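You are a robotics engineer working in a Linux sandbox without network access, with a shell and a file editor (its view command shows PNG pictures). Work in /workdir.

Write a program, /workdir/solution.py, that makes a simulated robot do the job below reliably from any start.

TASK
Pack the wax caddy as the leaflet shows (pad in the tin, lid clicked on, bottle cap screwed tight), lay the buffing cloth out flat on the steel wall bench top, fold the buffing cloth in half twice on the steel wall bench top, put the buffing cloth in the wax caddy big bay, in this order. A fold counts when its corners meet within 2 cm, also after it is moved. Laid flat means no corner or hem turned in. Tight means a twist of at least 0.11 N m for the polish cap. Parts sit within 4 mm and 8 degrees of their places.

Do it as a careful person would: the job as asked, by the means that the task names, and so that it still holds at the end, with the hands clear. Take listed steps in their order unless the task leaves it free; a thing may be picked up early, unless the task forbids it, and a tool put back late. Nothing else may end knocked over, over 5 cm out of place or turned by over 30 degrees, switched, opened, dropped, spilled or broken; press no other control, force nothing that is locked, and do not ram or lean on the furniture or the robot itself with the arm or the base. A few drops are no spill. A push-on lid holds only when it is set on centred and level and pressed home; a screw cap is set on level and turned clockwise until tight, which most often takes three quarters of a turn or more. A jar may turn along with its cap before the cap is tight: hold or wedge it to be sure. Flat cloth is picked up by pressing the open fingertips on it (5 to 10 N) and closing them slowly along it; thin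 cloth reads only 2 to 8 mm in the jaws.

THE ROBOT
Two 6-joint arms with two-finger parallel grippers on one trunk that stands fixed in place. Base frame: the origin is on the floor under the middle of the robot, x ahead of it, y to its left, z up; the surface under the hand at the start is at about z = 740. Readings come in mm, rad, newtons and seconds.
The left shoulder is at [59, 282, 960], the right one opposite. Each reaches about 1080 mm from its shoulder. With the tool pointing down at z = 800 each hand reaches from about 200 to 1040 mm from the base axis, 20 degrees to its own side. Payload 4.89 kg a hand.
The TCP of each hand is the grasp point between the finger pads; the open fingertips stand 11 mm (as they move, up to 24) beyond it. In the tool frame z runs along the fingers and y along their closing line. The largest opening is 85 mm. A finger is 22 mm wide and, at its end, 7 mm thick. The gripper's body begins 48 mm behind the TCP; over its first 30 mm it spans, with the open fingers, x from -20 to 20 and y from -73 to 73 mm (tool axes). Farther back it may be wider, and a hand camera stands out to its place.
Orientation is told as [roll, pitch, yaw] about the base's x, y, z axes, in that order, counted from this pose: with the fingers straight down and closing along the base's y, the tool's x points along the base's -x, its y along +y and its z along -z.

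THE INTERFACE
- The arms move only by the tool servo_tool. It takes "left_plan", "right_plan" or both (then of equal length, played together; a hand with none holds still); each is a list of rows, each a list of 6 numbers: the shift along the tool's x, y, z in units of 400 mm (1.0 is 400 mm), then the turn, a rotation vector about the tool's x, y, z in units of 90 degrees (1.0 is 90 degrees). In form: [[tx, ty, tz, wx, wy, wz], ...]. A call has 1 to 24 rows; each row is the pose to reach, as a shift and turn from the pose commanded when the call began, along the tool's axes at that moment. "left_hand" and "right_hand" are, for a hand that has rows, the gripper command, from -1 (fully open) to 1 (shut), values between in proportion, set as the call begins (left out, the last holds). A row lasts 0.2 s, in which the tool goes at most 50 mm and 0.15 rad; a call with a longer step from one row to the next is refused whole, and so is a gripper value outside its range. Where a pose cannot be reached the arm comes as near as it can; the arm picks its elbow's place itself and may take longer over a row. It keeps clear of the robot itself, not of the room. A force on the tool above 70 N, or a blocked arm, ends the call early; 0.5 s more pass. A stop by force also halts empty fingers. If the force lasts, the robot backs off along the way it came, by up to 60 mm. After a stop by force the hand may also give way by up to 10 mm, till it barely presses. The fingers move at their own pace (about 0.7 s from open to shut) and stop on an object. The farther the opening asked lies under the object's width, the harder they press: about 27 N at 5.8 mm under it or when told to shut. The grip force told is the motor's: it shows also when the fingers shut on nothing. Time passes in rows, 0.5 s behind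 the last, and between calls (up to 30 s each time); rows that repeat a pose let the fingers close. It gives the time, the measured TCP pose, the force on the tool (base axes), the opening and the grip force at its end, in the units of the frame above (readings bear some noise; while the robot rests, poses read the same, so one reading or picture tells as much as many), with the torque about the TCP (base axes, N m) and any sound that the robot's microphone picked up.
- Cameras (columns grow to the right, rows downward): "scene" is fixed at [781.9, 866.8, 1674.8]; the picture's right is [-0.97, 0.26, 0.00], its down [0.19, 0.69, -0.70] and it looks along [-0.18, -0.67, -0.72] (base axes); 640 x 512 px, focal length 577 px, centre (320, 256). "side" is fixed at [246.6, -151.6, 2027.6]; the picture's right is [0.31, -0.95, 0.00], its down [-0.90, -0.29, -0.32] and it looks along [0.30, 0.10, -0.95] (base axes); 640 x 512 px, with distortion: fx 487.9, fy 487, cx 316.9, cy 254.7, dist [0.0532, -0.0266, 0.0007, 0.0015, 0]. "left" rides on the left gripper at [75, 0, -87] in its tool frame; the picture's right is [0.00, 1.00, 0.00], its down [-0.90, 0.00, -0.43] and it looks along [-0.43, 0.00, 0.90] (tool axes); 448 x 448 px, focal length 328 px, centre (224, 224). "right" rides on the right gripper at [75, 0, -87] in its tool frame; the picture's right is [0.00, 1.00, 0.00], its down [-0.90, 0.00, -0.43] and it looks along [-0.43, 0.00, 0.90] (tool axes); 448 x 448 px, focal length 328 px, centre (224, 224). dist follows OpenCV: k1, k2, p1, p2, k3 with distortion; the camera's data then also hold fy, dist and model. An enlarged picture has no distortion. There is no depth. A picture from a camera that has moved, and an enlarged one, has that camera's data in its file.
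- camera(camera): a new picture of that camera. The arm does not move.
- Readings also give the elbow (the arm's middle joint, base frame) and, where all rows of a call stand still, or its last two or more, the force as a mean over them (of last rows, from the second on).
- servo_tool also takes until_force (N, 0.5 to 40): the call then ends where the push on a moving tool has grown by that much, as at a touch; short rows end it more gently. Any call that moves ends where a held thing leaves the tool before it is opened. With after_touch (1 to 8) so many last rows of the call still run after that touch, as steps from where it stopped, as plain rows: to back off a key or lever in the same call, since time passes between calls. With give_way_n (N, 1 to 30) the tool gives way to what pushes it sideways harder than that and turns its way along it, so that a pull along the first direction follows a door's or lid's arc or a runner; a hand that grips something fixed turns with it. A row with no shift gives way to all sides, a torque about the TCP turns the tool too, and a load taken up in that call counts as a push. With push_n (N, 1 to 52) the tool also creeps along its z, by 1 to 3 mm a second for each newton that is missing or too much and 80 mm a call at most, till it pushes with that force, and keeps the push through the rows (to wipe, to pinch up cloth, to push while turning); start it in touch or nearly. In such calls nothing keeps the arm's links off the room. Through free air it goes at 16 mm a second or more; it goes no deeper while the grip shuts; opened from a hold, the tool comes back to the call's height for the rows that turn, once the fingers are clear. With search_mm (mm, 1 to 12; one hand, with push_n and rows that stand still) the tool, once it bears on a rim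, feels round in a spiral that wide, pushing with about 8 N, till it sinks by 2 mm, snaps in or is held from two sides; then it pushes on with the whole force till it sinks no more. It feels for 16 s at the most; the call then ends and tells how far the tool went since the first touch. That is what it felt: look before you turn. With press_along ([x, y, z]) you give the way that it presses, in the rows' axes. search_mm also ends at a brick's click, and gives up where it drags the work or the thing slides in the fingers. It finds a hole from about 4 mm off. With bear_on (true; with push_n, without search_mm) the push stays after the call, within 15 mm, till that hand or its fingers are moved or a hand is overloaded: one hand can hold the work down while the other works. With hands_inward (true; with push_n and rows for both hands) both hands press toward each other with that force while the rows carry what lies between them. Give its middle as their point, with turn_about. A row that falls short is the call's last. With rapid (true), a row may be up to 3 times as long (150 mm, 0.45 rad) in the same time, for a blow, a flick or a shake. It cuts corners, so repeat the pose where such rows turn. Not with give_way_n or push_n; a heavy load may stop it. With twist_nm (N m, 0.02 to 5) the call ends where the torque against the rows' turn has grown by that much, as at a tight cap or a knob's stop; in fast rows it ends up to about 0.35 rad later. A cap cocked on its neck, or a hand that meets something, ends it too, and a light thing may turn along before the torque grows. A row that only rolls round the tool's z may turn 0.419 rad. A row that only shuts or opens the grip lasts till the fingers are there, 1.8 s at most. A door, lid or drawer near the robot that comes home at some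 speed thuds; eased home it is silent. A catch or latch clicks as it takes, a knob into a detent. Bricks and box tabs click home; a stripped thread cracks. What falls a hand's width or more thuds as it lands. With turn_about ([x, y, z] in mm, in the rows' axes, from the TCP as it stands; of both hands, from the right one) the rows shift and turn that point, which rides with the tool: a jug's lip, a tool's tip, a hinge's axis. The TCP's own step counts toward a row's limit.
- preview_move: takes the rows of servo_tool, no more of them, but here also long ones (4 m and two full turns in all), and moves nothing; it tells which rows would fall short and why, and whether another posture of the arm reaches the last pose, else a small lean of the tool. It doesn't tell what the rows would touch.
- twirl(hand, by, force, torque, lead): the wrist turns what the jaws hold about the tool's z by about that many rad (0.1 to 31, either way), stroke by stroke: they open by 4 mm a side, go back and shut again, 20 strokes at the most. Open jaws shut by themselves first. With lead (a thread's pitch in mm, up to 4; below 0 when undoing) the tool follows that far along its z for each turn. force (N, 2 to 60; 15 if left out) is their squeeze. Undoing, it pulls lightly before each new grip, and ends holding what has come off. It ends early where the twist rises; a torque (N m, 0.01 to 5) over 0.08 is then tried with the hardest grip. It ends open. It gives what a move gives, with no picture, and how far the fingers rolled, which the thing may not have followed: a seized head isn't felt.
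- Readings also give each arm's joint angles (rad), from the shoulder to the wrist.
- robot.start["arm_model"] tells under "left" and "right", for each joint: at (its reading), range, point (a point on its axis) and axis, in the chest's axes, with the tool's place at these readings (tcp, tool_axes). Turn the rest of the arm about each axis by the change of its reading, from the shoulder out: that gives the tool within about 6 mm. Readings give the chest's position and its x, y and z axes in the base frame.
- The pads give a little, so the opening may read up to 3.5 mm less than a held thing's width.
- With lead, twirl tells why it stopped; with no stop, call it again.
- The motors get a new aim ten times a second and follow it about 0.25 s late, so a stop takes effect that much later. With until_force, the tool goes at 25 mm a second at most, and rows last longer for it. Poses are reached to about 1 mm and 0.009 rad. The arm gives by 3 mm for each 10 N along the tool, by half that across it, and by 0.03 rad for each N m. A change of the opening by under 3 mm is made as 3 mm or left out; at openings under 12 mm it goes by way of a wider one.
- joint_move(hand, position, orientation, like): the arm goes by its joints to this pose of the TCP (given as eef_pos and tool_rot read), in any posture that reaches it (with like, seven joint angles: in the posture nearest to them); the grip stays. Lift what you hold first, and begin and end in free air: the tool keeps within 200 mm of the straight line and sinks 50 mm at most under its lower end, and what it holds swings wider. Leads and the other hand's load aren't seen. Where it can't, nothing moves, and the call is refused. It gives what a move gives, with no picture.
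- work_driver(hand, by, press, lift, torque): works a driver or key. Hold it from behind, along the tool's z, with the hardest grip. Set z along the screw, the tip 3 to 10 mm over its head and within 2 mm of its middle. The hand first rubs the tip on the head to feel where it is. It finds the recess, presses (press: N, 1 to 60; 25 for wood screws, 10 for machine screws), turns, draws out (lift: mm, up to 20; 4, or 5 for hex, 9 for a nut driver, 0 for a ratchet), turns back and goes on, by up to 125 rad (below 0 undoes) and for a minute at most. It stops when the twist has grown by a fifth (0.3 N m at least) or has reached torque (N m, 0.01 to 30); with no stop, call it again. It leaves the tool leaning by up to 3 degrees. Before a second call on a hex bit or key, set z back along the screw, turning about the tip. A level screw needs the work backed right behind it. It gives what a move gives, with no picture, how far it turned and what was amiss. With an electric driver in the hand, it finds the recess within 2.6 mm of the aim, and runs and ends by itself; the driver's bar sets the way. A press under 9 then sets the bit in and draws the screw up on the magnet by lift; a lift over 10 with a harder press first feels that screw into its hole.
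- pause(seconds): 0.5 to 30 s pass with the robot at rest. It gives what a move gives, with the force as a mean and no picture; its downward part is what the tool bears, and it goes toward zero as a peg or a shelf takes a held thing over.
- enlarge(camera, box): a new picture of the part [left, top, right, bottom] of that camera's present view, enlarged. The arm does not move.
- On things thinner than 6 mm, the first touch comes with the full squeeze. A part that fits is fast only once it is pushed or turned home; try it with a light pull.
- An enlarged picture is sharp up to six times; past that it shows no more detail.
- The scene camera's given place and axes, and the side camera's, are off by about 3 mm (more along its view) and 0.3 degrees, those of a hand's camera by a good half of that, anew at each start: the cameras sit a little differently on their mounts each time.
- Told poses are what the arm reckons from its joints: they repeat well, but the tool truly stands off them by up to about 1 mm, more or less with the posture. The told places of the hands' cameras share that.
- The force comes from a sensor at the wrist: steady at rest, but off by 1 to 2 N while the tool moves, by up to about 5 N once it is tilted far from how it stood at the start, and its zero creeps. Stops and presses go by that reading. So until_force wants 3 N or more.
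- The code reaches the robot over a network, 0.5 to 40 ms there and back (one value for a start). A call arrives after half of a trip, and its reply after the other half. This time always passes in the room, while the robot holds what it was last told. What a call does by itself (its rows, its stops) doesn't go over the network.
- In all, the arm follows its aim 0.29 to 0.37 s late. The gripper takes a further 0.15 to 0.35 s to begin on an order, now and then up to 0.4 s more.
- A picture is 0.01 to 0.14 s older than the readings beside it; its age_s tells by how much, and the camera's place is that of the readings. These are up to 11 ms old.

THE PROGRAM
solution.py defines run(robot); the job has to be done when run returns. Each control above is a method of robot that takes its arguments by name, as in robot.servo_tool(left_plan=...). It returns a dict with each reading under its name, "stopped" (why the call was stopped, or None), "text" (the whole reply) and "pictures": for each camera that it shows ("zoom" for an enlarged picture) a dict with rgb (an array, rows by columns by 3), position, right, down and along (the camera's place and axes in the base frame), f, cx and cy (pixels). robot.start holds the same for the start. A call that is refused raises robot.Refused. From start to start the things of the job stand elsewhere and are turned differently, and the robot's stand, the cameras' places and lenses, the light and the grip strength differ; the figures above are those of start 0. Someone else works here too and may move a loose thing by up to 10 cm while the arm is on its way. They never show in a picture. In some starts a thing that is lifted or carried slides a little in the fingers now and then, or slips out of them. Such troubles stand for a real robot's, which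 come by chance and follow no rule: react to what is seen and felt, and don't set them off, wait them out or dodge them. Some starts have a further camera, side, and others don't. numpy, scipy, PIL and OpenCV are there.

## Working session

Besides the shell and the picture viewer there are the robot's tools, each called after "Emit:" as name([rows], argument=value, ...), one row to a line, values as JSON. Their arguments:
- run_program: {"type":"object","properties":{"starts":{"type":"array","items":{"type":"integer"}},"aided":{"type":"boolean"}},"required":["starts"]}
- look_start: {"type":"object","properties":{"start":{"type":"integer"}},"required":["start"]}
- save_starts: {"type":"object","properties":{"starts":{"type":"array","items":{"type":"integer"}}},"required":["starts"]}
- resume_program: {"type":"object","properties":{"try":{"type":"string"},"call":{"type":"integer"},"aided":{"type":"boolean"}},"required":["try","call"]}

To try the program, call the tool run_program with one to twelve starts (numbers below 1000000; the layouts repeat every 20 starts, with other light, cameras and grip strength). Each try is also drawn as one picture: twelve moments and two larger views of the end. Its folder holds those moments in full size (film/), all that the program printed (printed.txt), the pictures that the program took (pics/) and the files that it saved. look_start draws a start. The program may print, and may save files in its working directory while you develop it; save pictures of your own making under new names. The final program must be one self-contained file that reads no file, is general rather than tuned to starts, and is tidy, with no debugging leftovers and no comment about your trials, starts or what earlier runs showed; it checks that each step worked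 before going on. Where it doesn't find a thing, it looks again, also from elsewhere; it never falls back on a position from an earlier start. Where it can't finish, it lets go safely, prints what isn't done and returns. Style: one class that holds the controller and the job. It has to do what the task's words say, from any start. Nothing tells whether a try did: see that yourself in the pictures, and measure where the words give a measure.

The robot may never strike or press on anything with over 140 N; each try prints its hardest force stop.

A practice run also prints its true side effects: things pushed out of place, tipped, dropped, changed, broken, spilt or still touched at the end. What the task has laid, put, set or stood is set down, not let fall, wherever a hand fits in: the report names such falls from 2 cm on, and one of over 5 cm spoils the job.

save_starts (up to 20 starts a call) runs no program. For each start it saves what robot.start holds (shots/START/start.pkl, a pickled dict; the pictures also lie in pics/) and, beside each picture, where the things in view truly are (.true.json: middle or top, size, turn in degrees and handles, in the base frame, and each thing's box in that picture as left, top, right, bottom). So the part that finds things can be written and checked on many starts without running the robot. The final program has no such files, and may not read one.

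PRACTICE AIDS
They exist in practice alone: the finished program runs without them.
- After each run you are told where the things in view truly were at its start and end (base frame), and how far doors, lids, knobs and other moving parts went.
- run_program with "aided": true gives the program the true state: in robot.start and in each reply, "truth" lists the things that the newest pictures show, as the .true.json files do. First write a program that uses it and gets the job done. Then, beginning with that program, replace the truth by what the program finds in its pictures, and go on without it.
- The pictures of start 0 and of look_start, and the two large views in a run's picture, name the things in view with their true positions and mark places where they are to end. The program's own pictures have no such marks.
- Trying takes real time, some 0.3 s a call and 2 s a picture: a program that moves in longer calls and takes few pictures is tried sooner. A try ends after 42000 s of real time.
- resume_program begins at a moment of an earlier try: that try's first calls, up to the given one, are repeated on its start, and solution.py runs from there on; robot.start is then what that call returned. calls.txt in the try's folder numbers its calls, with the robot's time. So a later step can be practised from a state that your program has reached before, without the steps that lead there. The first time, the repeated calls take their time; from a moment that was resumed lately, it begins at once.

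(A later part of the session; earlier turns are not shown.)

```bash
cd /workdir; cat src/10_motion.py; cat src/20_camera.py; cat src/50_outline.py
```

```text
class WaxKitJob:
    """Controller and job. A pose is [x, y, z, roll, pitch, yaw] in the base frame (mm, rad)."""

    def __init__(self, robot):
        self.robot = robot
        self.state = dict(robot.start)
        self.loose = {}
        self.packed = []
        self.caddy = {}
        self.leaflet = None
        self.cloth = None
        self.work = None
        self.rounds = 0
        self.lays = 0  # from a whole hem
        self.vain = 0  # lays in a row that left the cloth doubled
        self.hung = False  # from a free corner
        self.lens_error = {hand: np.zeros(2) for hand in HANDS}

    # ------------------------------------------------------------------ readings

    def note(self, reply):
        self.state.update(reply)
        return reply

    def pose(self, hand):
        """The measured pose, its yaw counted within the range of the last joint."""
        roll, pitch, yaw = self.state[hand + "_tool_rot"]
        joints = self.state[hand + "_joint angles"]
        roughly = SIDE[hand] * (joints[-1] - joints[0])
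        return np.array([*self.state[hand + "_eef_pos"], roll, pitch, roughly + self.wrap(yaw - roughly)])

    def fingertips(self, hand):
        pose = self.pose(hand)
        return pose[:3] + self.tip(0) * self.axes(pose)[:, 2]

    def force(self, hand):
        return np.array(self.state[hand + "_contact_force"])

    def opening(self, hand):
        return self.state[hand + "_opening"]

    # ------------------------------------------------------------------ geometry

    @staticmethod
    def wrap(angle, period=2 * np.pi):
        return (angle + period / 2) % period - period / 2

    @staticmethod
    def unit(vector):
        return np.asarray(vector, float) / max(np.linalg.norm(vector), 1e-9)

    @staticmethod
    def turned(vectors, angle):
        return np.asarray(vectors, float) @ [[np.cos(angle), np.sin(angle)], [-np.sin(angle), np.cos(angle)]]

    @staticmethod
    def bearing(vector):
        return np.arctan2(vector[1], vector[0])

    @staticmethod
    def axes(pose):
        return Rotation.from_euler("xyz", pose[3:]).as_matrix() @ DOWN

    @staticmethod
    def at(xy, z, yaw):
        return np.array([xy[0], xy[1], z, 0.0, 0.0, yaw])

    @staticmethod
    def tip(opening):
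        """How far the fingertips stand beyond the TCP at this opening."""
        return 24.3 - 57.15 + np.sqrt(57.15 ** 2 - (opening / 2 - 6) ** 2)

    @staticmethod
    def heading(hand, xy):
        """The yaw at which the last joint is in the middle of its range when the hand is at xy."""
        ray = np.asarray(xy[:2]) - ARM_BASE[hand]
        return np.arctan2(ray[1], ray[0]) + SIDE[hand] * np.arcsin(min(1.0, 134 / np.linalg.norm(ray)))

    @staticmethod
    def stretch(hand, xy):
        return np.linalg.norm(np.asarray(xy[:2]) - ARM_BASE[hand])

    def span(self, hand, pose):
        """How far the end of the forearm is from the shoulder in this pose; the straight arm spans 817 mm."""
        fingers = self.axes(pose)[:, 2]
        wrist = pose[:3] - 242 * fingers
        across = np.array([*self.turned([0, 1], self.heading(hand, wrist)), 0])
        arm = wrist - 100 * self.unit(np.cross(fingers, across)) - [*ARM_BASE[hand], SHOULDER]
        return np.linalg.norm(arm - (arm @ across) * across)

    def reachable(self, hand, pose):
        """The pose, drawn toward the arm's base if it lies too far out, and ahead if it folds the arm too tight."""
        pose = np.array(pose, float)
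        while self.span(hand, pose) > 800:
            pose[:2] += 3 * self.unit(ARM_BASE[hand] - pose[:2])
        while self.span(hand, pose) < 155:
            pose[0] += 2
        return pose

    def arrived(self, poses, within):
        return all(np.linalg.norm((self.pose(hand) - pose)[:3]) < within for hand, pose in poses.items())

    # -------------------------------------------------------------------- motion

    def play(self, tracks, grips=None, slips=3, **options):
        """Runs equally long lists of poses, one for each hand that moves; goes on after so many slips from a hand."""
        for hand, width in (grips or {}).items():
            options[hand + "_hand"] = float(np.clip(1 - width / 42.5, -1, 1))
        done, total = 0, len(next(iter(tracks.values())))
        while True:
            starts = {hand: self.pose(hand) for hand in tracks}
            count = min(24, total - done)
            while count > 1 and any(abs(t[done + count - 1][5] - starts[h][5]) > 3.0 for h, t in tracks.items()):
                count -= 1
            for hand, track in tracks.items():
                back = self.axes(starts[hand]).T
                options[hand + "_plan"] = [
                    [*map(float, back @ (pose[:3] - starts[hand][:3]) / 400),
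                     *map(float, Rotation.from_matrix(back @ self.axes(pose)).as_rotvec() / QUARTER)]
                    for pose in track[done:done + count]]
            reply = self.note(self.robot.servo_tool(**options))
            if slips and "left the tool" in (reply["stopped"] or ""):
                self.say("slip stop")  # dev
                slips -= 1
                misses = [np.array(track[done:done + count]) - self.pose(hand) for hand, track in tracks.items()]
                done += int(np.linalg.norm(np.array(misses)[..., :3], axis=2).sum(0).argmin())
            elif done + count == total or reply["stopped"]:
                return reply
            else:
                done += count
            tracks = self.bridged(tracks, done, options.get("rapid", False))
            total = len(next(iter(tracks.values())))

    def bridged(self, tracks, done, rapid):
        """The tracks with rows added where a hand lags too far behind its next row."""
        rows = self.between({h: self.pose(h) for h in tracks}, {h: t[done] for h, t in tracks.items()},
                            140 if rapid else 48, 0.42 if rapid else 0.14)
        return {hand: track[:done] + rows[hand] + track[done + 1:] for hand, track in tracks.items()}

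    @staticmethod
    def between(starts, ends, step, turn):
        count = max(max(np.linalg.norm((ends[h] - starts[h])[:3]) / step,
                        np.linalg.norm((ends[h] - starts[h])[3:]) / turn) for h in starts)
        count = max(1, int(np.ceil(count)))
        return {h: list(np.linspace(starts[h], ends[h], count + 1)[1:]) for h in starts}

    def follow(self, paths, step=45.0, turn=0.14, hold=0, grips=None, **options):
        """Moves one or both hands through their waypoints in straight lines."""
        tracks = {hand: [] for hand in paths}
        last = {hand: self.pose(hand) for hand in paths}
        for index in range(max(map(len, paths.values()))):
            ends = {hand: self.reachable(hand, path[min(index, len(path) - 1)]) for hand, path in paths.items()}
            for hand, rows in self.between(last, ends, step, turn).items():
                tracks[hand] += rows
            last = ends
        return self.play({h: t + [t[-1]] * hold for h, t in tracks.items()}, grips, **options)

    def move(self, hand, *poses, grip=None, **options):
        return self.follow({hand: poses}, grips=None if grip is None else {hand: grip}, **options)

    def fly(self, paths, grips=None):
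        """A brisk move of empty hands through free air."""
        return self.follow(paths, step=90.0, turn=0.36, hold=1, grips=grips, rapid=True)

    def stand(self, grips, rows=1, **options):
        """Sets the grip of hands that stand still."""
        return self.play({hand: [self.pose(hand)] * rows for hand in grips}, grips, **options)

    def raised(self, hand, z):
        pose = self.pose(hand)
        pose[2] = max(pose[2], z)
        return pose

    def detour(self, hand, goal, z):
        """Waypoints up to height z, round the leaflet and on to the goal."""
        start = self.raised(hand, z)
        over = np.array([*goal[:2], max(z, goal[2]), *goal[3:]])
        way = [start, over, goal]
        if self.leaflet is not None and abs(start[1] - goal[1]) > 30:
            front, (right, left) = self.leaflet[:, 0].min() - 75, self.leaflet[:, 1]
            if min(start[1], goal[1]) < left + 100 and max(start[1], goal[1]) > right - 100:
                way[1:1] = [np.array([min(pose[0], front), *pose[1:]]) for pose in (start, over)]
        kept = [self.pose(hand)]
        for pose in way[:-1]:
            if min(np.abs(pose - other).max() for other in (kept[-1], goal)) > 3:
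                kept.append(pose)
        return kept[1:] + [goal]

    def travel(self, hand, goal, grip=None):
        """Takes an empty hand over everything that stands on the bench."""
        self.fly({hand: self.detour(hand, goal, 890)}, None if grip is None else {hand: grip})

    def park(self, hand):
        """Takes a hand out of the other one's way; if it does not get there, it first straightens up."""
        goal = self.at(PARKED[hand], 1040, 0.0)
        for attempt in range(3):
            if self.arrived({hand: goal}, 20):
                return
            if attempt:
                x, y, z, *_, yaw = self.raised(hand, 890)
                self.move(hand, self.at((max(x, 420), y), z, yaw), step=25)
            self.move(hand, *self.detour(hand, goal, 890), step=55, turn=0.3, hold=1, rapid=True)

    # ------------------------------------------------------------------- cameras

    def picture(self, hand, around=None, half=None):
        """A hand camera's whole view, the open fingers blanked; or half (mm) each side of a point, enlarged."""
        if around is None:
            pic = self.note(self.robot.camera(camera=hand))["pictures"][hand]
            image = pic["rgb"].astype(np.float32)
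            image[262:, :125] = image[262:, 325:] = image[425:] = np.nan
            return {**pic, "image": image}
        pose = self.pose(hand)
        axes = self.axes(pose)
        lens = {"position": pose[:3] + axes @ LENS, "right": axes[:, 1], "down": axes @ [-0.902, 0, -0.431],
                "along": axes @ [-0.431, 0, 0.902], "f": 328, "cx": 224, "cy": 224}
        size = np.clip(half * 328 / ((np.asarray(around) - lens["position"]) @ lens["along"]), 38, 223)
        middle = np.clip(self.project(lens, around), size, 448 - size)
        box = [int(round(edge)) for edge in (*(middle - size), *(middle + size))]
        pic = self.note(self.robot.enlarge(camera=hand, box=box))["pictures"]["zoom"]
        return {**pic, "image": pic["rgb"].astype(np.float32)}

    def eye(self, xy, height, offset=(0, 0), yaw=0.0):
        """The pose in which the camera, so high over the bench and so far aside, sees xy clear of the fingers."""
        pose = np.array([0, 0, 0, -np.arctan2(offset[1], height), 0.235 + np.arctan2(offset[0], height), yaw])
        pose[:3] = [*(xy + self.turned(offset, yaw)), TABLE + height] - self.axes(pose) @ LENS
        return pose

    def vantage(self, hand, xy, height, offset=(0, 0)):
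        """Like eye, but from as much nearer to the arm's base as its reach needs."""
        while self.span(hand, self.eye(xy, height, offset)) > 790 and np.linalg.norm(offset) < 400:
            offset = offset + 10 * self.unit(ARM_BASE[hand] - xy - offset)
        return self.eye(xy, height, offset)

    def overhead(self, xy, z, yaw):
        """The upright pose in which the camera stands over a point of the level z."""
        return self.at(xy + self.turned([LENS[0] - 10, 0], yaw), z + 190 + LENS[2], yaw)

    @staticmethod
    def project(pic, points):
        """Pixel coordinates (column, row) of points of the base frame."""
        ray = np.asarray(points, float) - pic["position"]
        depth = np.maximum(ray @ pic["along"], 1e-3)
        return np.stack([pic["cx"] + pic["f"] * (ray @ pic["right"]) / depth,
                         pic["cy"] + pic["f"] * (ray @ pic["down"]) / depth], -1) - 0.5

    @staticmethod
    def grid(low, high, pitch):
        return np.moveaxis(np.mgrid[low[0]:high[0]:pitch, low[1]:high[1]:pitch], 0, -1)

    def sample(self, pic, points, z):
        """The colours at these points of the level z; NaN where the picture does not show them."""
        pixels = self.project(pic, np.concatenate([points, np.full((*points.shape[:-1], 1), z)], -1))
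        return cv2.remap(pic["image"], pixels.astype(np.float32), None, cv2.INTER_LINEAR, borderValue=[np.nan] * 3)

    @staticmethod
    def tint(colours, name):
        """How clearly colours are of this kind: 0.5 is the border, 0 and 1 are sure."""
        red, green, blue = np.moveaxis(colours, -1, 0)
        top = np.maximum(np.maximum(red, green), blue) + 10
        excess = {
            "yellow": lambda: np.minimum(np.minimum(red, green) - blue - 0.18 * top, green - 0.7 * red) / top,
            "orange": lambda: np.minimum(red - blue - 0.45 * top, 0.75 * red - green) / top,
            "green": lambda: (green - np.maximum(red, blue)) / top - 0.08,
            "blue": lambda: np.minimum(blue - red - 0.2 * top, green - red) / top,
            "purple": lambda: (np.minimum(red, blue) - green) * 3 / (red + green + blue + 30) - 0.17,
            "bluish": lambda: (blue - red) / top + 0.02,
            "dark": lambda: np.minimum((150 - top) / 400, np.minimum(red - green, red - blue) / top + 0.15),
            "white": lambda: np.minimum((top - 125) / 400, np.minimum(red, blue) / top - 0.54),
        }[name]()
        return np.clip(0.5 + 5 * excess, 0, 1)

    @staticmethod
    def mean_seen(layers, fewest=1):
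        """The mean over the views that show a point; 0 where too few of them do."""
        seen = np.isfinite(layers).sum(0)
        return np.nansum(layers, 0) / np.maximum(seen, 1) * (seen >= fewest)

    @staticmethod
    def outline(mask):
        """The border of the largest patch of a mask, as array indices."""
        borders = cv2.findContours(mask.astype(np.uint8), cv2.RETR_EXTERNAL, cv2.CHAIN_APPROX_NONE)[0]
        return max(borders, key=cv2.contourArea)[:, 0, ::-1] if borders else np.zeros((0, 2), int)

    # ----------------------------------------------------------- seeing the cloth

    def trace(self, views, middle, half):
        """The cloth's outline, anticlockwise in steps of 1 mm, and its height, from the shift between views."""
        points = self.grid(middle - half, middle + half, 1.0)
        tints = np.array([self.tint(cv2.GaussianBlur(self.sample(pic, points, TABLE + 1), (0, 0), 0.8), "purple")
                          for pic in views])
        merged = self.mean_seen(tints)
        cells = self.outline(merged > 0.5).astype(float)
        if len(cells) < 200:
            raise Unfinished("the cloth was lost from view")
        if cv2.contourArea(cells.astype(np.float32), True) < 0:
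            cells = cells[::-1]
        cells = ndimage.gaussian_filter1d(cells, 1.2, axis=0, mode="wrap")
        run = np.cumsum(np.linalg.norm(cells - np.roll(cells, 1, 0), axis=1))
        cells = np.stack([np.interp(np.arange(run[-1]), run, column, period=run[-1]) for column in cells.T], -1)
        outward = self.turned(np.roll(cells, -3, 0) - np.roll(cells, 3, 0), -QUARTER)
        outward /= np.linalg.norm(outward, axis=1, keepdims=True) + 1e-6
        cells += 0.5 * outward
        shifts, slants = [], []
        for pic, tint in zip(views, tints):
            mask = np.zeros(merged.shape, np.uint8)
            cv2.fillPoly(mask, [self.outline(np.where(np.isnan(tint), merged, tint) > 0.5)[:, ::-1].copy()], 1)
            depth = cv2.distanceTransform(mask, cv2.DIST_L2, 5) - cv2.distanceTransform(1 - mask, cv2.DIST_L2, 5)
            shifts.append(ndimage.map_coordinates(cv2.GaussianBlur(depth, (0, 0), 1), cells.T, order=1))
            lens = pic["position"]
            slants.append(((points[0, 0] + cells - lens[:2]) * outward).sum(1) / (lens[2] - TABLE))
        slants = np.array(slants) - np.mean(slants, 0)
        heights = (np.array(shifts) * slants).sum(0) / ((slants ** 2).sum(0) + 1e-6)
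        return points[0, 0] + cells, heights - np.clip(np.percentile(heights, 15), -3, 2)

    def corners(self, heights):
        """The points of the outline; doubt is small where it is square, sharp and low, as a free corner is."""
        border, count = self.cloth, len(self.cloth)
        ahead, behind = np.roll(border, -14, 0) - border, border - np.roll(border, 14, 0)
        bend = self.wrap(self.bearing(ahead.T) - self.bearing(behind.T))
        found = []
        for index in np.nonzero((bend == ndimage.maximum_filter1d(bend, 41, mode="wrap")) & (bend > 0.5))[0]:
            legs = [border[(index + side * np.arange(5, 26)) % count] for side in (1, -1)]
            ways = [self.unit(leg[11:].mean(0) - leg[:10].mean(0)) for leg in legs]
            crooked = max(np.std(leg @ self.turned(way, QUARTER)) for leg, way in zip(legs, ways))
            angle = self.wrap(self.bearing(ways[1]) - self.bearing(ways[0]) - QUARTER)
            inward = self.turned(ways[0], (angle + QUARTER) / 2)
            doubt = abs(angle) / 0.35 + crooked / 1.5 + self.bulk(heights, index)
            found.append(Corner(border[index] - 1.5 * inward, ways, inward, index, doubt))
        return found

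    @staticmethod
    def bulk(heights, index):
        """A measure of how high the outline stands round one of its points."""
        near, far = (np.clip(heights.take(index + np.arange(-span, span + 1), mode="wrap"), 0, 20).mean()
                     for span in (12, 40))
        return near / 3 + far / 8

    def share(self):
        """How much of the cloth's area its outline holds."""
        return cv2.contourArea(self.cloth.astype(np.float32)) / CLOTH ** 2

    def skew(self):
        """By how much the sides of the outline are turned from the base's axes."""
        return self.wrap(np.radians(cv2.minAreaRect(self.cloth.astype(np.float32))[2]), QUARTER)

    def squared(self):
        """The outline turned square to the base, and the indices of its four outermost points."""
        square = self.turned(self.cloth, -self.skew())
        return square, (square @ DIAGONALS.T).argmax(0)

    def tips(self, heights):
        """The outline's four tips; a corner that is turned in makes a blunt one."""
        square, _ = self.squared()
        for way in DIAGONALS:
            depth = (square @ way).max() - square @ way
            local, place = ((part * np.sign(way)).max(0) * np.sign(way) for part in (square[depth < 90], square))
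            short = max(local @ way, place @ way - 8) - (square @ way).max()
            yield Tip(self.turned(place, self.skew()), np.ptp(square[depth < 10] @ self.turned(way, QUARTER)) > 34,
                      short + 1.5 * heights[depth < 5].mean())

    def lies_flat(self, tips):
        """Tells whether the outline is the whole square, with four sharp corners and no dent in a hem."""
        square, indices = self.squared()
        ends = square[indices].astype(np.float32)
        dent = max(cv2.pointPolygonTest(ends, tuple(xy), True) for xy in square[::4])
        side = np.linalg.norm(ends - np.roll(ends, 1, 0), axis=1).min()
        if self.share() > 0.8: self.log("flat? side %.0f dent %.0f" % (side, dent), ["%.0f%s" % (t.flaw, "B" * int(t.blunt)) for t in tips])  # dev
        return not any(tip.blunt for tip in tips) and self.share() > 0.965 and side > CLOTH - 17 and dent < 9

    def look_from(self, hand, pose):
        """Clears the other hand away and takes this one, opened, to a viewing pose."""
        self.park(OTHER[hand])
        self.fly({hand: self.detour(hand, pose, 900)}, {hand: 85})

    def spot_cloth(self, hand, around, half):
        """Looks down on where the cloth should be, or searches the bench; gives the picture and its middle."""
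        for _ in range(4):
            self.look_from(hand, self.vantage(hand, around, 520))
            pic = self.picture(hand, [*around, TABLE], half)
            found = self.find_heap([pic])
            if not found:
                self.survey([])
            middle = (self.cloth.min(0) + self.cloth.max(0)) / 2
            if found and np.abs(self.cloth - around).max() < half - 15:
                return pic, middle
            around, half = middle, 310
        raise Unfinished("the cloth could not be seen as a whole")

    def view_cloth(self, around):
        """Traces the cloth from above and from four sides; gives the heights along its outline."""
        pic, middle = self.spot_cloth("left", around, 310)
        views = [pic]
        for offset in ((-190, 0), (0, -190), (190, 0), (0, 190)):
            self.fly({"left": [self.vantage("left", middle, 410, offset)]})
            views.append(self.picture("left", [*middle, TABLE], 250))
        self.cloth, heights = self.trace(views, middle, 270)
        return heights

    def gauge(self, hand, around, half):
        """Measures the flat or folded cloth: the middles of its left, near, right and far side, and its size.

        The two views are half a turn apart, so that the camera's own error cancels."""
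        middles, sizes = [], []
        for yaw in (QUARTER, -QUARTER):
            self.look_from(hand, self.eye(around, 200 + 1.5 * half, yaw=yaw))
            self.note(self.robot.pause(seconds=0.5))
            pic = self.picture(hand, [*around, TABLE], half)
            if not self.find_heap([pic]):
                return None, np.zeros(2)
            self.cloth = self.trace([pic], around, half)[0]
            square, tips = self.squared()
            halves = (square[tips] + square[np.roll(tips, -1)]) / 2
            middles.append(self.cloth[np.linalg.norm(square - halves[:, None], axis=2).argmin(1)])
            sizes.append(np.ptp(square, axis=0))
        self.gauged(middles, sizes)  # dev
        return np.mean(middles, 0), np.mean(sizes, 0)

    def outermost(self, pic, around, way):
        """The corner of the lying cloth that is near around and points this way, or None."""
        points = self.grid(around - 35, around + 35, 0.7)
        purple = cv2.blur(np.nan_to_num(self.tint(self.sample(pic, points, TABLE + 2), "purple")), (3, 3)) > 0.5
        if purple.mean() < 0.02:
            return None
        corner = points[purple][(points[purple] @ way).argmax()]
        return corner if np.abs(corner - around).max() < 32 else None
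```

```bash
cd /workdir; cat src/60_cloth.py; cat /tmp/fo.py; cat /tmp/fo2.py; ls runs | tail -5; nproc
```

```text
    # --------------------------------------------------------- handling the cloth

    def leaning(self, xy, z, yaw, forward=(0, 0), lean=0.0):
        """The pose with the shut fingertips at xy and z and the hand leaning forward over them."""
        turn = Rotation.from_rotvec([-lean * forward[1], lean * forward[0], 0]) * Rotation.from_euler("z", yaw)
        roll, pitch, about = turn.as_euler("xyz")
        return np.array([*([*xy, z] + turn.apply([0, 0, self.tip(0)])), roll, pitch, yaw + self.wrap(about - yaw)])

    def spatula(self, xy, z, yaw, forward, opening):
        """The leaning pose in which the lower of the open fingertips is at xy and z."""
        pose = self.leaning(xy, z, yaw, forward, SLANT)
        _, closing, fingers = self.axes(pose).T
        pose[:3] += np.sign(closing[2]) * closing * opening / 2 + (self.tip(0) - self.tip(opening)) * fingers
        return pose

    def abreast(self, way, width, **options):
        """Moves both hands, so far apart, through steps of (middle, z, turn of their line, yaws to it, lean)."""
        return self.follow(
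            {hand: [self.leaning(middle + self.turned([0, SIDE[hand] * width / 2], turn), z, turn + yaws[index], *lean)
                    for middle, z, turn, yaws, *lean in way] for index, hand in enumerate(HANDS)}, **options)

    @staticmethod
    def elbow_room(turn, twists):
        """How near the hands may come to each other when their line is turned so far from the y axis, and they are
        twisted so far from square to it, which may swing their cameras between them."""
        cameras = np.sin(np.clip(np.multiply(twists, (1, -1)), 0, QUARTER)).sum()
        return 132 + max(70 * np.sin(turn) ** 2, 38 * cameras)

    def awkward(self, hand, xy, yaw):
        """By how much (mm) a hand on the bench there would overreach or crowd what stands near."""
        gap = np.maximum(*self.gaps(self.leaning(xy, TABLE, yaw), 40, self.obstacles("cloth"))).min()
        return (3 * max(0, self.stretch(hand, xy) - REACH - 40) + max(0, 230 - xy[0]) + 3 * max(0, 5 - gap)
                + 200 * max(0, abs(yaw - self.heading(hand, xy)) - 2.8))

    def touch(self, spots, opening, push):
        """Presses the open fingertips on the cloth at {hand: (xy, yaw)}; False if a hand does not get there."""
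        grips = dict.fromkeys(spots, opening)
        hover = {hand: self.at(xy, 830, yaw) for hand, (xy, yaw) in spots.items()}
        self.fly({hand: self.detour(hand, pose, 900) for hand, pose in hover.items()}, grips)
        if not self.arrived(hover, 8):
            self.say("blocked")  # dev
            if len(spots) == 2:
                self.follow({hand: [self.pose(hand) + [0, 50 * SIDE[hand], 0, 0, 0, 0]] for hand in HANDS}, step=15)
            return False
        self.follow({hand: [self.at(xy, TABLE + 4 + self.tip(opening), yaw)] for hand, (xy, yaw) in spots.items()},
                    step=25)
        self.stand(grips, rows=3, push_n=push)
        return True

    def lift_off(self, hands):
        self.follow({hand: [self.raised(hand, 830)] for hand in hands}, step=25)

    def holds_cloth(self, *hands):
        return all(1.3 < self.opening(hand) < 20 for hand in hands)

    def pinch(self, spots, trials, slack=None, thickest=20, opening=PINCH):
        """Pinches the cloth up at the spots, the hands first pushing it together by slack, and tries the hold by
        lifting it to these heights; False, with the hands clear, if one of them has nothing or too much."""
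        self.log("spots", {h: (xy.round(), round(float(np.degrees(y)))) for h, (xy, y) in spots.items()})  # dev
        if not self.touch(spots, opening, 7):
            return False
        if slack is not None:
            self.follow({hand: [self.pose(hand) - [*(SIDE[hand] * slack / 2), 0, 0, 0, 0]] for hand in HANDS},
                        step=6, push_n=7)
        self.stand(dict.fromkeys(spots, 0), rows=2, push_n=7)
        self.say("shut", spots)  # dev
        pressing = {hand: self.pose(hand) for hand in spots}
        for height in trials:
            self.follow({hand: [pose + [0, 0, height, 0, 0, 0]] for hand, pose in pressing.items()}, step=20, hold=2)
            self.say("trial", spots)  # dev
            if not self.holds_cloth(*spots) or max(map(self.opening, spots)) > thickest:
                self.follow({hand: [pose + [0, 0, 3, 0, 0, 0]] for hand, pose in pressing.items()}, step=20)
                self.unpinch(spots, opening)
                return False
        return True

    def unpinch(self, hands, opening=PINCH):
        """Opens the pressing fingertips, which smooths out what they gathered, and lifts them off."""
        self.stand(dict.fromkeys(hands, opening + 6), rows=3, push_n=5)
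        self.lift_off(hands)

    # ---------------------------------------------------------------- laying flat

    def trail(self, hand, body):
        """Hangs the cloth from one hand and lays it down by drawing it over the bench; body: where it lay."""
        start = self.pose(hand)

        def plan(forward):
            yaw = start[5] + self.wrap(self.bearing(-forward) - self.bearing(body))
            ends = self.work - 260 * forward, self.work + 230 * forward
            return 20 * abs(yaw - start[5]) + sum(self.awkward(hand, xy, yaw) for xy in ends), yaw, forward, *ends
        _, yaw, forward, first, last = min(map(plan, DIAGONALS), key=lambda option: option[0])
        self.move(hand, self.raised(hand, 860), *self.detour(hand, self.at(first, 1174, yaw), 1174), step=40, hold=3)
        self.move(hand, *(self.leaning(first + run * forward, TABLE + z, yaw)
                          for run, z in ((140, 375), (268, 300), (365, 195), (420, 120))), step=148, rapid=True)
        self.move(hand, self.leaning(last, TABLE + 35, yaw), self.leaning(last - 20 * forward, TABLE + 3, yaw), step=20)
        self.say("trailed %s" % forward, [hand])  # dev
        self.unpinch([hand])

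    def hoist(self, corner, inset, thickest):
        """Shakes the cloth out by one corner; False if that is not caught."""
        holds = [(corner.xy + self.turned([inset, 12 * sense], self.bearing(leg)), self.bearing(leg) + half)
                 for sense, leg in zip((1, -1), corner.legs) for half in (QUARTER, -QUARTER)]
        hand, xy, yaw = min(((hand, xy, self.wrap(yaw)) for hand in HANDS for xy, yaw in holds),
                            key=lambda hold: self.stretch(*hold[:2]) + 10 * self.awkward(*hold) + 10 * abs(hold[2]))
        self.park(OTHER[hand])
        if not self.pinch({hand: (xy, yaw)}, (25, 60), thickest=thickest):
            return False
        self.trail(hand, corner.inward)
        return True

    def holds_along(self, corners, heights, sense, inset):
        """The holds from which the other hand is reached anticlockwise (sense 1) or clockwise (-1)."""
        holds = []
        for corner in corners:
            onward = corner.legs[sense < 0]
            xy = corner.xy + self.turned([inset, 12 * sense], self.bearing(onward))
            holds.append(Hold(xy, onward, corner.doubt, True))
        for index in range(0, len(self.cloth), 12):
            behind, ahead = self.cloth.take([index - 20 * sense, index + 20 * sense], 0, mode="wrap")
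            onward = self.unit(ahead - behind)
            doubt = 3 + self.bulk(heights, index) + (40 - np.linalg.norm(ahead - behind)) / 2
            holds.append(Hold((ahead + behind) / 2 + self.turned(12 * onward, sense * QUARTER), onward, doubt, False))
        return [hold._replace(doubt=hold.doubt + self.overhang(hold) / 3) for hold in holds]

    def overhang(self, hold):
        """By how much (mm) the two open fingertips miss standing well inside the outline."""
        border = self.cloth.astype(np.float32)
        return sum(max(0, 4 - cv2.pointPolygonTest(border, tuple(hold.xy + finger * hold.onward), True))
                   for finger in (-21, 21))

    @staticmethod
    def repeats(xy, tried):
        """What speaks against a spot near those that were tried in vain."""
        return 1.5 * sum(np.linalg.norm(xy - other) < 30 for other in tried)

    def pairing(self, left, right, tried):
        """How poor two holds are as the ends of one hem, and the hands' spots there."""
        across = left.xy - right.xy
        turn, width = self.wrap(self.bearing(across) - QUARTER), np.linalg.norm(across)
        whole = left.at_corner and right.at_corner
        sure = max(left.doubt, right.doubt) < 2.5
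        twists = self.wrap(np.array([self.bearing(left.onward) + QUARTER, self.bearing(right.onward) - QUARTER]) - turn)
        cost = (3 * max(0, abs(turn) - 1.3) + max(0, self.elbow_room(turn, twists) + 22 - width) / 4
                + 3.5 * (width > CLOTH - 45) + (0 if whole else abs(width - 225) / 70))
        spots = {}
        for hand, hold, twist in zip(HANDS, (left, right), twists):
            spots[hand] = hold.xy, turn + twist
            cost += hold.doubt + (0.8 if sure else 2.2) * abs(twist) + self.repeats(hold.xy, tried)
        return cost, spots

    def best_hem(self, corners, heights, inset, tried):
        """The cost and the spots of the best hold for two hands, and the side (x) on which the cloth lies of them."""
        holds = {sense: self.holds_along(corners, heights, sense, inset) for sense in (1, -1)}
        pairs = [(*self.pairing(left, right, tried), side) for side in (1, -1)
                 for left in holds[side] for right in holds[-side] if left.at_corner or right.at_corner]
        pairs = [(cost + sum(self.awkward(hand, *spot) for hand, spot in spots.items()) / 8, spots, side)
                 for cost, spots, side in sorted(pairs, key=lambda pair: pair[0])[:200]]
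        return min(pairs, key=lambda pair: pair[0] + 1.2 * (pair[2] > 0))

    def take_hem(self, spots, thickest):
        """Pinches the cloth at both spots, lifts it and draws it taut; gives the width, or None if it is lost."""
        across = spots["left"][0] - spots["right"][0]
        turn = self.wrap(self.bearing(across) - QUARTER)
        twists = np.array([yaw for _, yaw in spots.values()]) - turn
        room = self.elbow_room(turn, twists)
        slack = min(PINCH, np.linalg.norm(across) - room)
        if not self.pinch(spots, (25, 70), slack * self.unit(across) if slack > 5 else None, thickest):
            return None
        left, right = (self.pose(hand)[:2] for hand in HANDS)
        middle = (left + right) / 2
        way = [(middle + (self.work - middle) * done, z, turn * (1 - done), twists * (1 - done))
               for done, z in ((0, 1036), (0.33, 1066), (0.67, 1066), (1, 1066))]
        self.abreast(way, max(room, 0.95 * np.linalg.norm(left - right)), step=40)
        self.say("lifted")  # dev
        if self.holds_cloth(*HANDS) and self.pose("left")[2] > 1050:
            self.abreast(way[-1:], 380, step=5, until_force=3)
            width = np.linalg.norm((self.pose("left") - self.pose("right"))[:2]) - 8
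            self.say("taut %.0f" % (width + 8))  # dev
            if self.holds_cloth(*HANDS):
                return width
        hand = "left" if self.holds_cloth("left") else "right"
        self.stand({OTHER[hand]: 40})
        self.park(OTHER[hand])
        self.trail(hand, self.work - self.pose(hand)[:2])
        return None

    def spread(self, width, side, style):
        """Lays the hanging cloth down so that it trails behind the held hem on this side (x).

        A brisk pull makes the lower hem land trailing, a swing before it makes it land flatter, and drawn up over
        the bench's edge it is unrolled from below."""
        def way(*steps):
            return [(self.work + (side * x, 0), TABLE + z, 0, (0, 0)) for x, z in steps]
        if style == "edge":
            edge = self.work[0] - self.caddy["bay"][0] + EDGE
            steps = (-70, 300), (50, 295), (50, 160), (-30, 175), (-130, 220), (-200, 200), (-330, 45)
            self.abreast(way(*((edge + x, z) for x, z in steps)), width, step=30)
        else:
            tall = 0.78 if width > 260 else 1
            steps = {"pull": ((195, 312), (53, 280), (-67, 195), (-132, 115), (-162, 70)),
                     "swing": ((-135, 335), (10, 335), (155, 335), (12, 305), (-98, 208), (-160, 90))}[style]
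            first, *rest = way(*((x, z * tall) for x, z in steps))
            self.abreast([first], width, step=35, hold=3)
            self.abreast(rest, width, step=149, rapid=True)
        self.say("drawn")  # dev
        self.abreast(way((-200, 26)), width, step=20)
        self.abreast(way((-192, 1)), width - 16, step=10)
        self.stand(dict.fromkeys(HANDS, 40), rows=3, push_n=5)
        self.follow({hand: [self.pose(hand) + [0, SIDE[hand] * 28, 0, 0, 0, 0]] for hand in HANDS}, step=6, push_n=5)
        self.lift_off(HANDS)

    def haul(self, side, far=80):
        """Draws the cloth along by its two corners on this side (x), which pulls out its wrinkles."""
        ways = {hand: np.array([side, SIDE[hand]]) for hand in HANDS}
        spots = {hand: (self.cloth[(self.cloth @ way).argmax()] - 20 * way, 0.0) for hand, way in ways.items()}
        room = min(far, min(185 - side * (xy[0] - self.work[0]) for xy, _ in spots.values()))
        apart = np.clip((CLOTH - 36 - np.linalg.norm(spots["left"][0] - spots["right"][0])) / 2, 3, 15)
        if room > 20 and self.touch(spots, 10, 5):
            self.follow({hand: [self.pose(hand) + [side * room, apart * SIDE[hand], 0, 0, 0, 0]] for hand in HANDS},
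                        step=12, push_n=5)
            self.lift_off(HANDS)

    def hem_ways(self, corner):
        """The ways along the side hem toward this corner, and from that hem inward."""
        end, side = np.sign(self.turned(corner - self.cloth.mean(0), -self.skew()))
        return self.turned([[end, 0], [0, -side]], self.skew())

    def sound_hem(self, corner):
        """A point of the side hem that leads to this corner where that hem is not turned in and leaves a hand room
        beside the caddy, or None."""
        along, inward = self.hem_ways(corner)
        for back in (140, 262):
            xy = self.cloth[np.linalg.norm(self.cloth - corner + back * along, axis=1).argmin()]
            if (xy - corner) @ inward < 10 and min(xy[1], corner[1]) > self.caddy["bay"][1] + 205:
                return xy
        return None

    def uncurl(self, corner, hem):
        """Opens a creased corner: one hand lifts the hem beside it, and the other slips a finger under that hem and
        draws its nearly shut jaws along it and over the corner. False if the cloth had to be moved, or was missed."""
        near, far = sorted((corner[0], hem[0]))
        shift = max(0, 335 - near) - max(0, far + 45 - self.leaflet[:, 0].min())
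        if abs(shift) > 8:
            self.haul(np.sign(shift), abs(shift) + 15)
            return False
        along, inward = self.hem_ways(corner)
        end, side, turn = np.sign(along[0]), -np.sign(inward[1]), self.skew()
        hand, holder = HANDS if side > 0 else HANDS[::-1]
        yaw, length = turn + side * QUARTER, (corner - hem) @ along
        self.park(hand)
        if not self.pinch({holder: (hem + 13 * inward, yaw)}, [20]):
            return False
        pressing, held = self.pose(holder) - [0, 0, 17, 0, 0, 0], hem + 12 * inward - 12 * along
        self.move(holder, self.leaning(held, TABLE + 55, yaw, inward, 0.75), step=15)
        self.fly({hand: self.detour(hand, self.at(hem + 30 * along - 150 * inward, 900, turn), 900)}, {hand: 70})
        for run, depth, z, roll, opening, lift in (
                (6, -40, 50, 0.6, 70, 55), (6, -12, 12, 0.6, 70, 55), (6, 24, 12, 0.6, 70, 55),
                (36, 24, 9, 0.2, 44, 50), (52, 25, 8, 0, 12, 32), (66, 26, 8, 0, 5, 20), (88, 26, 8, 0, 5, 14),
                (length - 46, 26, 8, 0, 5, 14), (length - 46, 26, 8, 0, 0, 14), (length + 5, 26, 8, 0, 6, 14)):
            xy = hem + run * along + depth * inward
            poses = {hand: self.spatula(xy, TABLE + z, turn + roll * end * side, -inward, opening),
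                     holder: self.leaning(held, TABLE + lift, yaw, inward, 0.75 * min(1, lift / 40))}
            self.follow({name: [pose] for name, pose in poses.items()}, step=20 if depth < 0 else 8,
                        grips={hand: opening})
            if not self.arrived(poses, 9):
                break
            self.short(poses); self.say("strip %d" % run)  # dev
            if self.PEEK and run > 30 and opening in (44, 5, 6): self.peek("s%d" % run, hand)  # dev
        self.move(hand, self.at(self.pose(hand)[:2] + (0, 110 * side), 900, turn), grip=12, step=30)
        self.park(hand)
        self.move(holder, pressing, step=10)
        self.unpinch([holder])
        return True

    def shake_out(self, heights, tried):
        """Lifts the cloth by its best holds and lays it down anew. Gives the side (x) on which it trails if a whole
        hem was held, 0 after any other hold, and None, with the spots added to tried, if nothing was caught."""
        corners = self.corners(heights)
        if not corners:
            return None
        inset, thickest = (30, 35, 26)[len(tried) // 2 % 3], 20 if tried else TWO_PLIES[1]
        cost, spots, side = self.best_hem(corners, heights, inset, tried)
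        corner = min(corners, key=lambda corner: corner.doubt + self.repeats(corner.xy, tried))
        self.log("pair %.1f" % cost, side)  # dev
        if self.share() > 0.6:
            self.vain = 0
        if cost + 2.5 * self.vain > 13 or (cost > 5 and corner.doubt < 1.5 and not self.hung):
            self.log("HOIST", corner.xy, round(corner.doubt, 1))  # dev
            tried += [corner.xy] * 2
            if not self.hoist(corner, inset, thickest):
                return None
            print("The cloth was shaken out by one corner.")
            self.vain, self.hung = 0, self.hung or corner.doubt < 1.5
            return 0
        self.log("SPREAD")  # dev
        tried += [xy for xy, _ in spots.values()]
        width = self.take_hem(spots, thickest)
        if width is None:
            return None
        whole = 180 < width < 235
        style = ("pull", "swing", "edge" if side < 0 else "swing")[self.lays % 3] if whole else "pull"
        self.log("FLING " + style)  # dev
        self.spread(width, side, style)
        print(f"The cloth was laid down from two holds {width:.0f} mm apart.")
        self.lays += whole
        self.vain += 1
        return side * whole

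    def flatten(self):
        """Works the cloth till it is seen to lie flat: shakes it out, hauls it smooth and opens creased corners."""
        around, tried, hauls, uncurls = self.cloth.mean(0), [], [], 4
        self.vain, self.hung = 6, False
        while self.rounds < ROUNDS:
            self.rounds += 1
            heights = self.view_cloth(around)
            around, tips = self.cloth.mean(0), list(self.tips(heights))
            self.viewed(self.corners(heights))  # dev
            flat, worst = self.lies_flat(tips), max(tips, key=lambda tip: tip.flaw)
            hem = self.sound_hem(worst.xy) if self.share() > 0.82 and worst.flaw > 14 and uncurls else None
            print(f"The cloth lies {self.share():.0%} open.")
            if flat and (worst.flaw < 22 or hem is None):
                return
            if self.share() > 0.72 and (len(hauls) == 2 or hauls and not flat and worst.flaw < 25):
                self.log("HAUL")  # dev
                self.haul(hauls.pop())
            elif hem is not None:
                self.log("UNCURL", worst.xy, hem)  # dev
                hauls = [np.sign(worst.xy[0] - around[0])] if self.uncurl(worst.xy, hem) else []
                uncurls -= 1
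            else:
                side, hauls = self.shake_out(heights, tried), []
                if side is not None:
                    around, tried, uncurls = self.work, [], 4
                if side:
                    hauls = [-side, side]
        raise Unfinished("the cloth could not be laid flat")
import sys,glob,json,re,cv2,numpy as np
sys.path.insert(0,'/workdir')
from solution import *
np.set_printoptions(precision=1,suppress=True,linewidth=220)
s=WaxKitJob.__new__(WaxKitJob)
def load(f):
    d=json.load(open(f[:-4]+'.json')); p={k:np.array(d[k]) for k in('position','right','down','along','f','cx','cy')}; p['image']=cv2.imread(f)[:,:,::-1].astype(np.float32); p['d']=d; return p
def aim(p):
    h,w=p['image'].shape[:2]; r=p['along']+p['right']*(w/2-p['cx'])/p['f']+p['down']*(h/2-p['cy'])/p['f']; return (p['position']+r*(740-p['position'][2])/r[2])[:2]
def tips(p):
    # tool frame from the camera's axes
    A=np.stack([p['right'],p['down'],p['along']],1); T=np.array([[0,1,0],[-.902,0,-.431],[-.431,0,.902]]).T; R=A@T.T
    return p['position']-R@LENS+24.0*R[:,2]
if __name__=='__main__':
  for st in (153,154,155,156,159,160,161,162,163,158):
    Z=sorted(glob.glob(f'runs/058_start{st}/pics/*zoom.png'))[-10:]; out=[]
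    p=load(Z[0]); m=aim(p); far0,near0,hinge=(s.outermost(p,m+np.sign(w)*(148,74),w) for w in DIAGONALS[[0,1,3]])
    print(st,'strip far',far0,'near',near0,'hinge',hinge)
    for f in Z[1:5]:
        p=load(f); a=aim(p); print('    seen',s.outermost(p,a,DIAGONALS[0]),'tips',tips(p),'cam',p['position'])
import sys; sys.path.insert(0,'/tmp')
from fo import *
for d in sorted(glob.glob('runs/05[2-6]*')):
    try: L=open(d+'/log.txt').read().split('\n')
    except: continue
    idx=[i for i,l in enumerate(L) if ' laid |' in l and 'fold1' not in l]
    for i in idx:
        tr=lambda l:np.array(json.loads(re.search(r'\[\[.*\]\]',l).group(0)))
        try:
            fars=[j for j in range(i-12,i) if 'FAR' in L[j]][-4:]
            T=[tr(L[j+1]) for j in fars]+[tr(L[i+1])]; base=T[0][:,2]<770
            G=[l for l in L[i:] if 'GAUGE' in l][:2]; g=np.array(json.loads(re.search(r'\[\[.*?\]\]',G[0]).group(0)),float)
            seen=[np.array(re.search(r'seen \[(.*?)\]',L[j]).group(1).split(),float) for j in fars]
        except Exception as e: continue
        var=[l for l in L[:i] if 'VAR' in l][-1][16:70]
        top=g[~base]-g[base].mean(0)
        print(d[5:],'base x',[round(t[base,0].mean(),1) for t in T],'->',g[base,0].mean(),'| seen-true',np.array([k-t[base,:2].mean(0) for k,t in zip(seen,T)]).ravel(),'| top-base',top[np.argsort(top[:,0]),:2].ravel(),var)
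058_start159
058_start160
058_start161
058_start162
058_start163
2
```

```bash
cd /workdir; ls runs/058_start157; cat runs/058_start157/printed.txt; head -c 6000 runs/058_start157/calls.txt; cat src/30_scene.py
```

```text
calls.txt
film
film.png
pics
printed.txt
solution.py
Stopped, as the tin could not be found or picked up. Not done: pack the caddy; lay the cloth flat and fold it twice; put the cloth in the bay.
1 1.7 s servo_tool
2 3.5 s servo_tool
3 3.5 s camera
4 3.5 s camera
5 5.2 s servo_tool
6 5.2 s camera
7 5.3 s camera
8 6.7 s servo_tool
9 6.7 s camera
10 6.7 s camera
11 8.4 s servo_tool
12 8.4 s camera
13 8.4 s camera
14 10.0 s servo_tool
15 10.1 s camera
16 10.1 s camera
17 11.7 s servo_tool
18 11.7 s camera
19 11.8 s camera
20 20.0 s servo_tool
21 21.0 s pause
22 21.0 s enlarge
23 23.5 s servo_tool
24 24.8 s servo_tool
25 25.8 s pause
26 25.8 s enlarge
27 28.9 s servo_tool
28 31.9 s servo_tool
29 33.0 s pause
30 33.0 s enlarge
31 34.7 s servo_tool
32 34.7 s enlarge
33 36.6 s servo_tool
34 36.6 s camera
35 37.9 s servo_tool
36 37.9 s camera
37 39.4 s servo_tool
38 39.4 s camera
39 41.6 s servo_tool
40 42.6 s pause
41 42.6 s enlarge
42 43.7 s servo_tool
43 43.7 s enlarge
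44 44.6 s servo_tool
45 46.3 s servo_tool
46 46.3 s camera
47 47.2 s servo_tool
48 47.2 s camera
49 48.0 s servo_tool
50 48.1 s camera
51 49.4 s servo_tool
52 50.4 s pause
53 50.5 s enlarge
54 51.5 s servo_tool
55 51.6 s enlarge
56 52.6 s servo_tool
57 54.1 s servo_tool
58 54.1 s camera
59 55.0 s servo_tool
60 55.0 s camera
61 55.9 s servo_tool
62 55.9 s camera
63 57.5 s servo_tool
64 58.5 s pause
65 58.5 s enlarge
66 59.4 s servo_tool
67 59.4 s enlarge
68 60.3 s servo_tool
69 61.8 s servo_tool
70 61.8 s camera
71 62.7 s servo_tool
72 62.7 s camera
73 63.5 s servo_tool
74 63.6 s camera
75 65.1 s servo_tool
76 66.2 s pause
77 66.2 s enlarge
78 67.0 s servo_tool
79 67.1 s enlarge
80 68.0 s servo_tool
81 69.4 s servo_tool
82 69.5 s camera
83 70.3 s servo_tool
84 70.3 s camera
85 71.2 s servo_tool
86 71.2 s camera
87 72.8 s servo_tool
88 73.8 s pause
89 73.8 s enlarge
90 74.7 s servo_tool
91 74.8 s enlarge
92 75.6 s servo_tool
93 77.1 s servo_tool
94 77.1 s camera
95 78.0 s servo_tool
96 78.0 s camera
97 78.9 s servo_tool
98 78.9 s camera
99 80.5 s servo_tool
100 81.5 s pause
101 81.5 s enlarge
102 82.4 s servo_tool
103 82.5 s enlarge
104 83.3 s servo_tool
105 84.8 s servo_tool
106 84.8 s camera
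107 85.7 s servo_tool
108 85.7 s camera
109 86.6 s servo_tool
110 86.6 s camera
111 88.2 s servo_tool
112 89.2 s pause
113 89.2 s enlarge
114 90.1 s servo_tool
115 90.1 s enlarge
116 91.0 s servo_tool
117 92.5 s servo_tool
118 92.5 s camera
119 93.3 s servo_tool
120 93.4 s camera
121 94.2 s servo_tool
122 94.3 s camera
123 95.8 s servo_tool
124 96.8 s pause
125 96.8 s enlarge
126 97.7 s servo_tool
127 97.7 s enlarge
128 98.6 s servo_tool
129 100.1 s servo_tool
130 100.1 s camera
131 101.0 s servo_tool
132 101.0 s camera
133 101.9 s servo_tool
134 101.9 s camera
135 103.4 s servo_tool
136 104.4 s pause
137 104.5 s enlarge
138 105.3 s servo_tool
139 105.4 s enlarge
140 106.2 s servo_tool
141 107.7 s servo_tool
142 107.8 s camera
143 108.6 s servo_tool
144 108.6 s camera
145 109.5 s servo_tool
146 109.5 s camera
147 110.4 s servo_tool
148 112.7 s servo_tool
149 115.7 s servo_tool

    # ------------------------------------------------- finding the parts and the caddy

    @staticmethod
    def roundness(colours, radius):
        """For each point of a plan, how much of the circle round it (radius in cells) is an edge."""
        shade = cv2.GaussianBlur(np.log(colours + 25), (0, 0), 0.8)
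        along_x, along_y = np.gradient(shade, axis=(0, 1))
        strength = (along_x ** 2 + along_y ** 2).sum(-1) + 0.004
        fields = [(along_x ** 2 - along_y ** 2).sum(-1) / strength, 2 * (along_x * along_y).sum(-1) / strength]
        x, y = np.mgrid[-int(radius + 4):int(radius + 4) + 1, -int(radius + 4):int(radius + 4) + 1]
        ring = np.exp(-(np.hypot(x, y) - radius) ** 2 / 2)
        kernels = [ring * wave(2 * np.arctan2(y, x)) / ring.sum() for wave in (np.cos, np.sin)]
        return sum(cv2.filter2D(np.nan_to_num(field), -1, kernel) for field, kernel in zip(fields, kernels))

    def likeness(self, pic, name, points, z, pitch):
        """For each point, how well the circle of this thing, seen at height z, fits there."""
        radius, colour = CIRCLES[name][:2]
        colours = self.sample(pic, points, z)
        size = 2 * int(0.55 * radius / pitch) + 1
        inside = cv2.blur(np.nan_to_num(self.tint(colours, colour)), (size, size))
        hidden = cv2.blur(np.isnan(colours[..., 0]).astype(np.float32), (2 * size, 2 * size)) > 0.12
        return np.where(hidden, np.nan, self.roundness(colours, radius / pitch) * inside)

    def find_part(self, views, name, low, high):
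        """Where several views agree that the part stands, or None."""
        points = self.grid(low, high, 1.8)
        z = TABLE + PARTS[name].height - CIRCLES[name][2]
        score = self.mean_seen([self.likeness(pic, name, points, z, 1.8) for pic in views], 2)
        for other, xy in self.loose.items():
            if other != name:
                score[np.linalg.norm(points - xy, axis=-1) < PARTS[other].width / 2 + 12] = 0
        back = self.turned(self.unit(self.leaflet[1] - self.leaflet[0]), -QUARTER)
        score[((points - self.leaflet[0]) @ back > 0) & (points[..., 1] < self.leaflet[1, 1] + 20)] = 0
        self.last = score, points  # dev
        return points.reshape(-1, 2)[score.argmax()] if score.max() > (0.28 if name == "bottle" else 0.4) else None

    def find_caddy(self, views):
        points = self.grid((300, -750), (1050, 50), 2.0)
        blue = self.mean_seen([self.tint(self.sample(pic, points, 770), "blue") for pic in views])
        border = points[tuple(self.outline(cv2.blur(blue, (3, 3)) > 0.6).T)]
        if len(border) < 300:
            return False
        middle, sides, angle = cv2.minAreaRect(border.astype(np.float32))
        self.last = sides  # dev
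        angle = self.wrap(np.radians(angle) + QUARTER * (sides[0] < sides[1]), np.pi)
        if np.abs(np.sort(sides) - (222, 300)).max() > 14:
            return False
        self.caddy = {name: middle + self.turned(place, angle) for name, place in CADDY.items()}
        return True

    def find_leaflet(self, views):
        """The lower edge of the leaflet: a line 420 mm long on the bench, brighter behind than before."""
        best = 0.3
        for angle in np.radians(np.arange(-16, 17, 2)):
            points = self.turned(self.grid((-230, -600), (230, 600), 3.0), angle) + (800, 0)
            steps = []
            for pic in views:
                colours = self.sample(pic, points, TABLE + 1)
                behind, before = np.roll(colours, -2, 0), np.roll(colours, 2, 0)
                rise = np.log((behind[..., 0] + 25) / (before[..., 0] + 25))
                steps.append(np.tanh(8 * rise) * self.tint(behind, "white"))
            score = cv2.blur(self.mean_seen(steps, 2), (140, 2))[4:-4, 70:-70]
            if score.max() > best:
                best, middle = score.max(), points[4:-4, 70:-70].reshape(-1, 2)[score.argmax()]
                self.leaflet = middle + self.turned([[0, -210], [0, 210]], angle)
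        self.last = best  # dev
        return best > 0.3

    def find_heap(self, views):
        points = self.grid((200, -600), (1050, 700), 2.0)
        purple = self.mean_seen([self.tint(self.sample(pic, points, TABLE + 10), "purple") for pic in views])
        border = points[tuple(self.outline(purple > 0.4).T)]
        if len(border) > 100:
            self.cloth = border
        return len(border) > 100

    def fit_circle(self, pic, name, xy, z):
        """The middle and radius of the thing's circle near xy in a close picture, or None."""
        radius = CIRCLES[name][0]
        points = self.grid(xy - radius - 22, xy + radius + 22, 0.7)
        score = np.nan_to_num(self.likeness(pic, name, points, z, 0.7))
        score[np.linalg.norm(points - xy, axis=-1) > 16] = 0
        self.last = score.max()  # dev
        if score.max() < 0.15:
            return None
        circle = np.array([*points.reshape(-1, 2)[score.argmax()], radius])
        rays = np.stack([wave(np.linspace(0, 2 * np.pi, 120, endpoint=False)) for wave in (np.cos, np.sin)], -1)
        for band in (1.8, 1.0):
            radii = circle[2] + np.arange(-band - 0.6, band + 0.6, 0.1)
            shade = np.log(self.sample(pic, circle[:2] + rays[:, None] * radii[:, None], z) + 25)
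            slope = np.linalg.norm(ndimage.gaussian_filter(shade, (0.7, 1.5, 0), (0, 1, 0)), axis=-1)[:, 6:-6]
            seen = np.isfinite(slope).all(1)
            edge = circle[:2] + rays[seen] * radii[6:-6][slope[seen].argmax(1), None]
            circle = least_squares(lambda c: np.linalg.norm(edge - c[:2], axis=1) - c[2], circle,
                                   loss="cauchy", f_scale=0.2).x
        return circle

    def centre(self, hand, name, xy, top):
        """Measures where a round thing under the hand's camera is; None if it is not there."""
        self.note(self.robot.pause(seconds=0.5))
        z = top - CIRCLES[name][2]
        circle = self.fit_circle(self.picture(hand, [*xy, z], 52), name, xy, z)
        self.log("centre", name, xy, circle, round(float(self.last), 2), self.true_at(name))  # dev
        if circle is None:
            return None
        return circle[:2] - self.turned(self.lens_error[hand], self.pose(hand)[5])

    def calibrate(self):
        """Finds how the right camera sits: its error changes sign when the hand turns half round."""
        seen = []
        for yaw in (QUARTER, -QUARTER):
            self.travel("right", self.overhead(self.caddy["middle well"], 760, yaw))
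            seen.append(self.centre("right", "middle well", self.caddy["middle well"], 760))
        if any(xy is None for xy in seen) or np.linalg.norm(seen[0] - seen[1]) > 12:
            return False
        self.lens_error["right"] += self.turned((seen[0] - seen[1]) / 2, -QUARTER)
        self.shift_caddy((seen[0] + seen[1]) / 2 - self.caddy["middle well"])
        return True

    def shift_caddy(self, shift):
        self.caddy = {name: xy + shift for name, xy in self.caddy.items()}

    def survey(self, names):
        """Looks over the whole bench with both hand cameras for the fixed things and these parts."""
        for height in (520, 470, 580):
            self.fly({hand: self.detour(hand, self.at(PARKED[hand], 1100, 0.0), 900) for hand in HANDS},
                     dict.fromkeys(HANDS, 85))
            views = []
            for x, y in ((420, 480), (680, 480), (680, 320), (420, 320), (420, 140), (680, 140)):
                self.fly({"left": [self.eye((x, y), height, (-40, 0))],
                          "right": [self.eye((x, y - 530), height, (-40, 0))]})
                views += [self.picture(hand) for hand in HANDS]
            if self.find_caddy(views) and self.find_leaflet(views) and self.find_heap(views):
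                break
        else:
            raise Unfinished("the caddy, the leaflet or the cloth was not found")
        for name in names:
            self.update_part(views, name, (230, -560), (920, 640))
        self.log("survey", self.caddy["bay"], self.leaflet.ravel(), self.loose)  # dev

    def update_part(self, views, name, low, high):
        xy = self.find_part(views, name, low, high)
        self.loose.pop(name, None)
        if xy is not None:
            self.loose[name] = xy

    def look_again(self, hand, name):
        """Looks from three sides for a part that is not where it was thought to be."""
        self.say("look again " + name, [hand])  # dev
        xy = self.loose[name]
        views = []
        for offset in ((-170, 0), (-70, -110), (-70, 110)):
            self.travel(hand, self.eye(xy, 440, offset), 85)
            views.append(self.picture(hand))
        self.update_part(views, name, xy - 200, xy + 200)
        self.log("found", self.loose.get(name), self.T.get(TRUE[name]))  # dev
```

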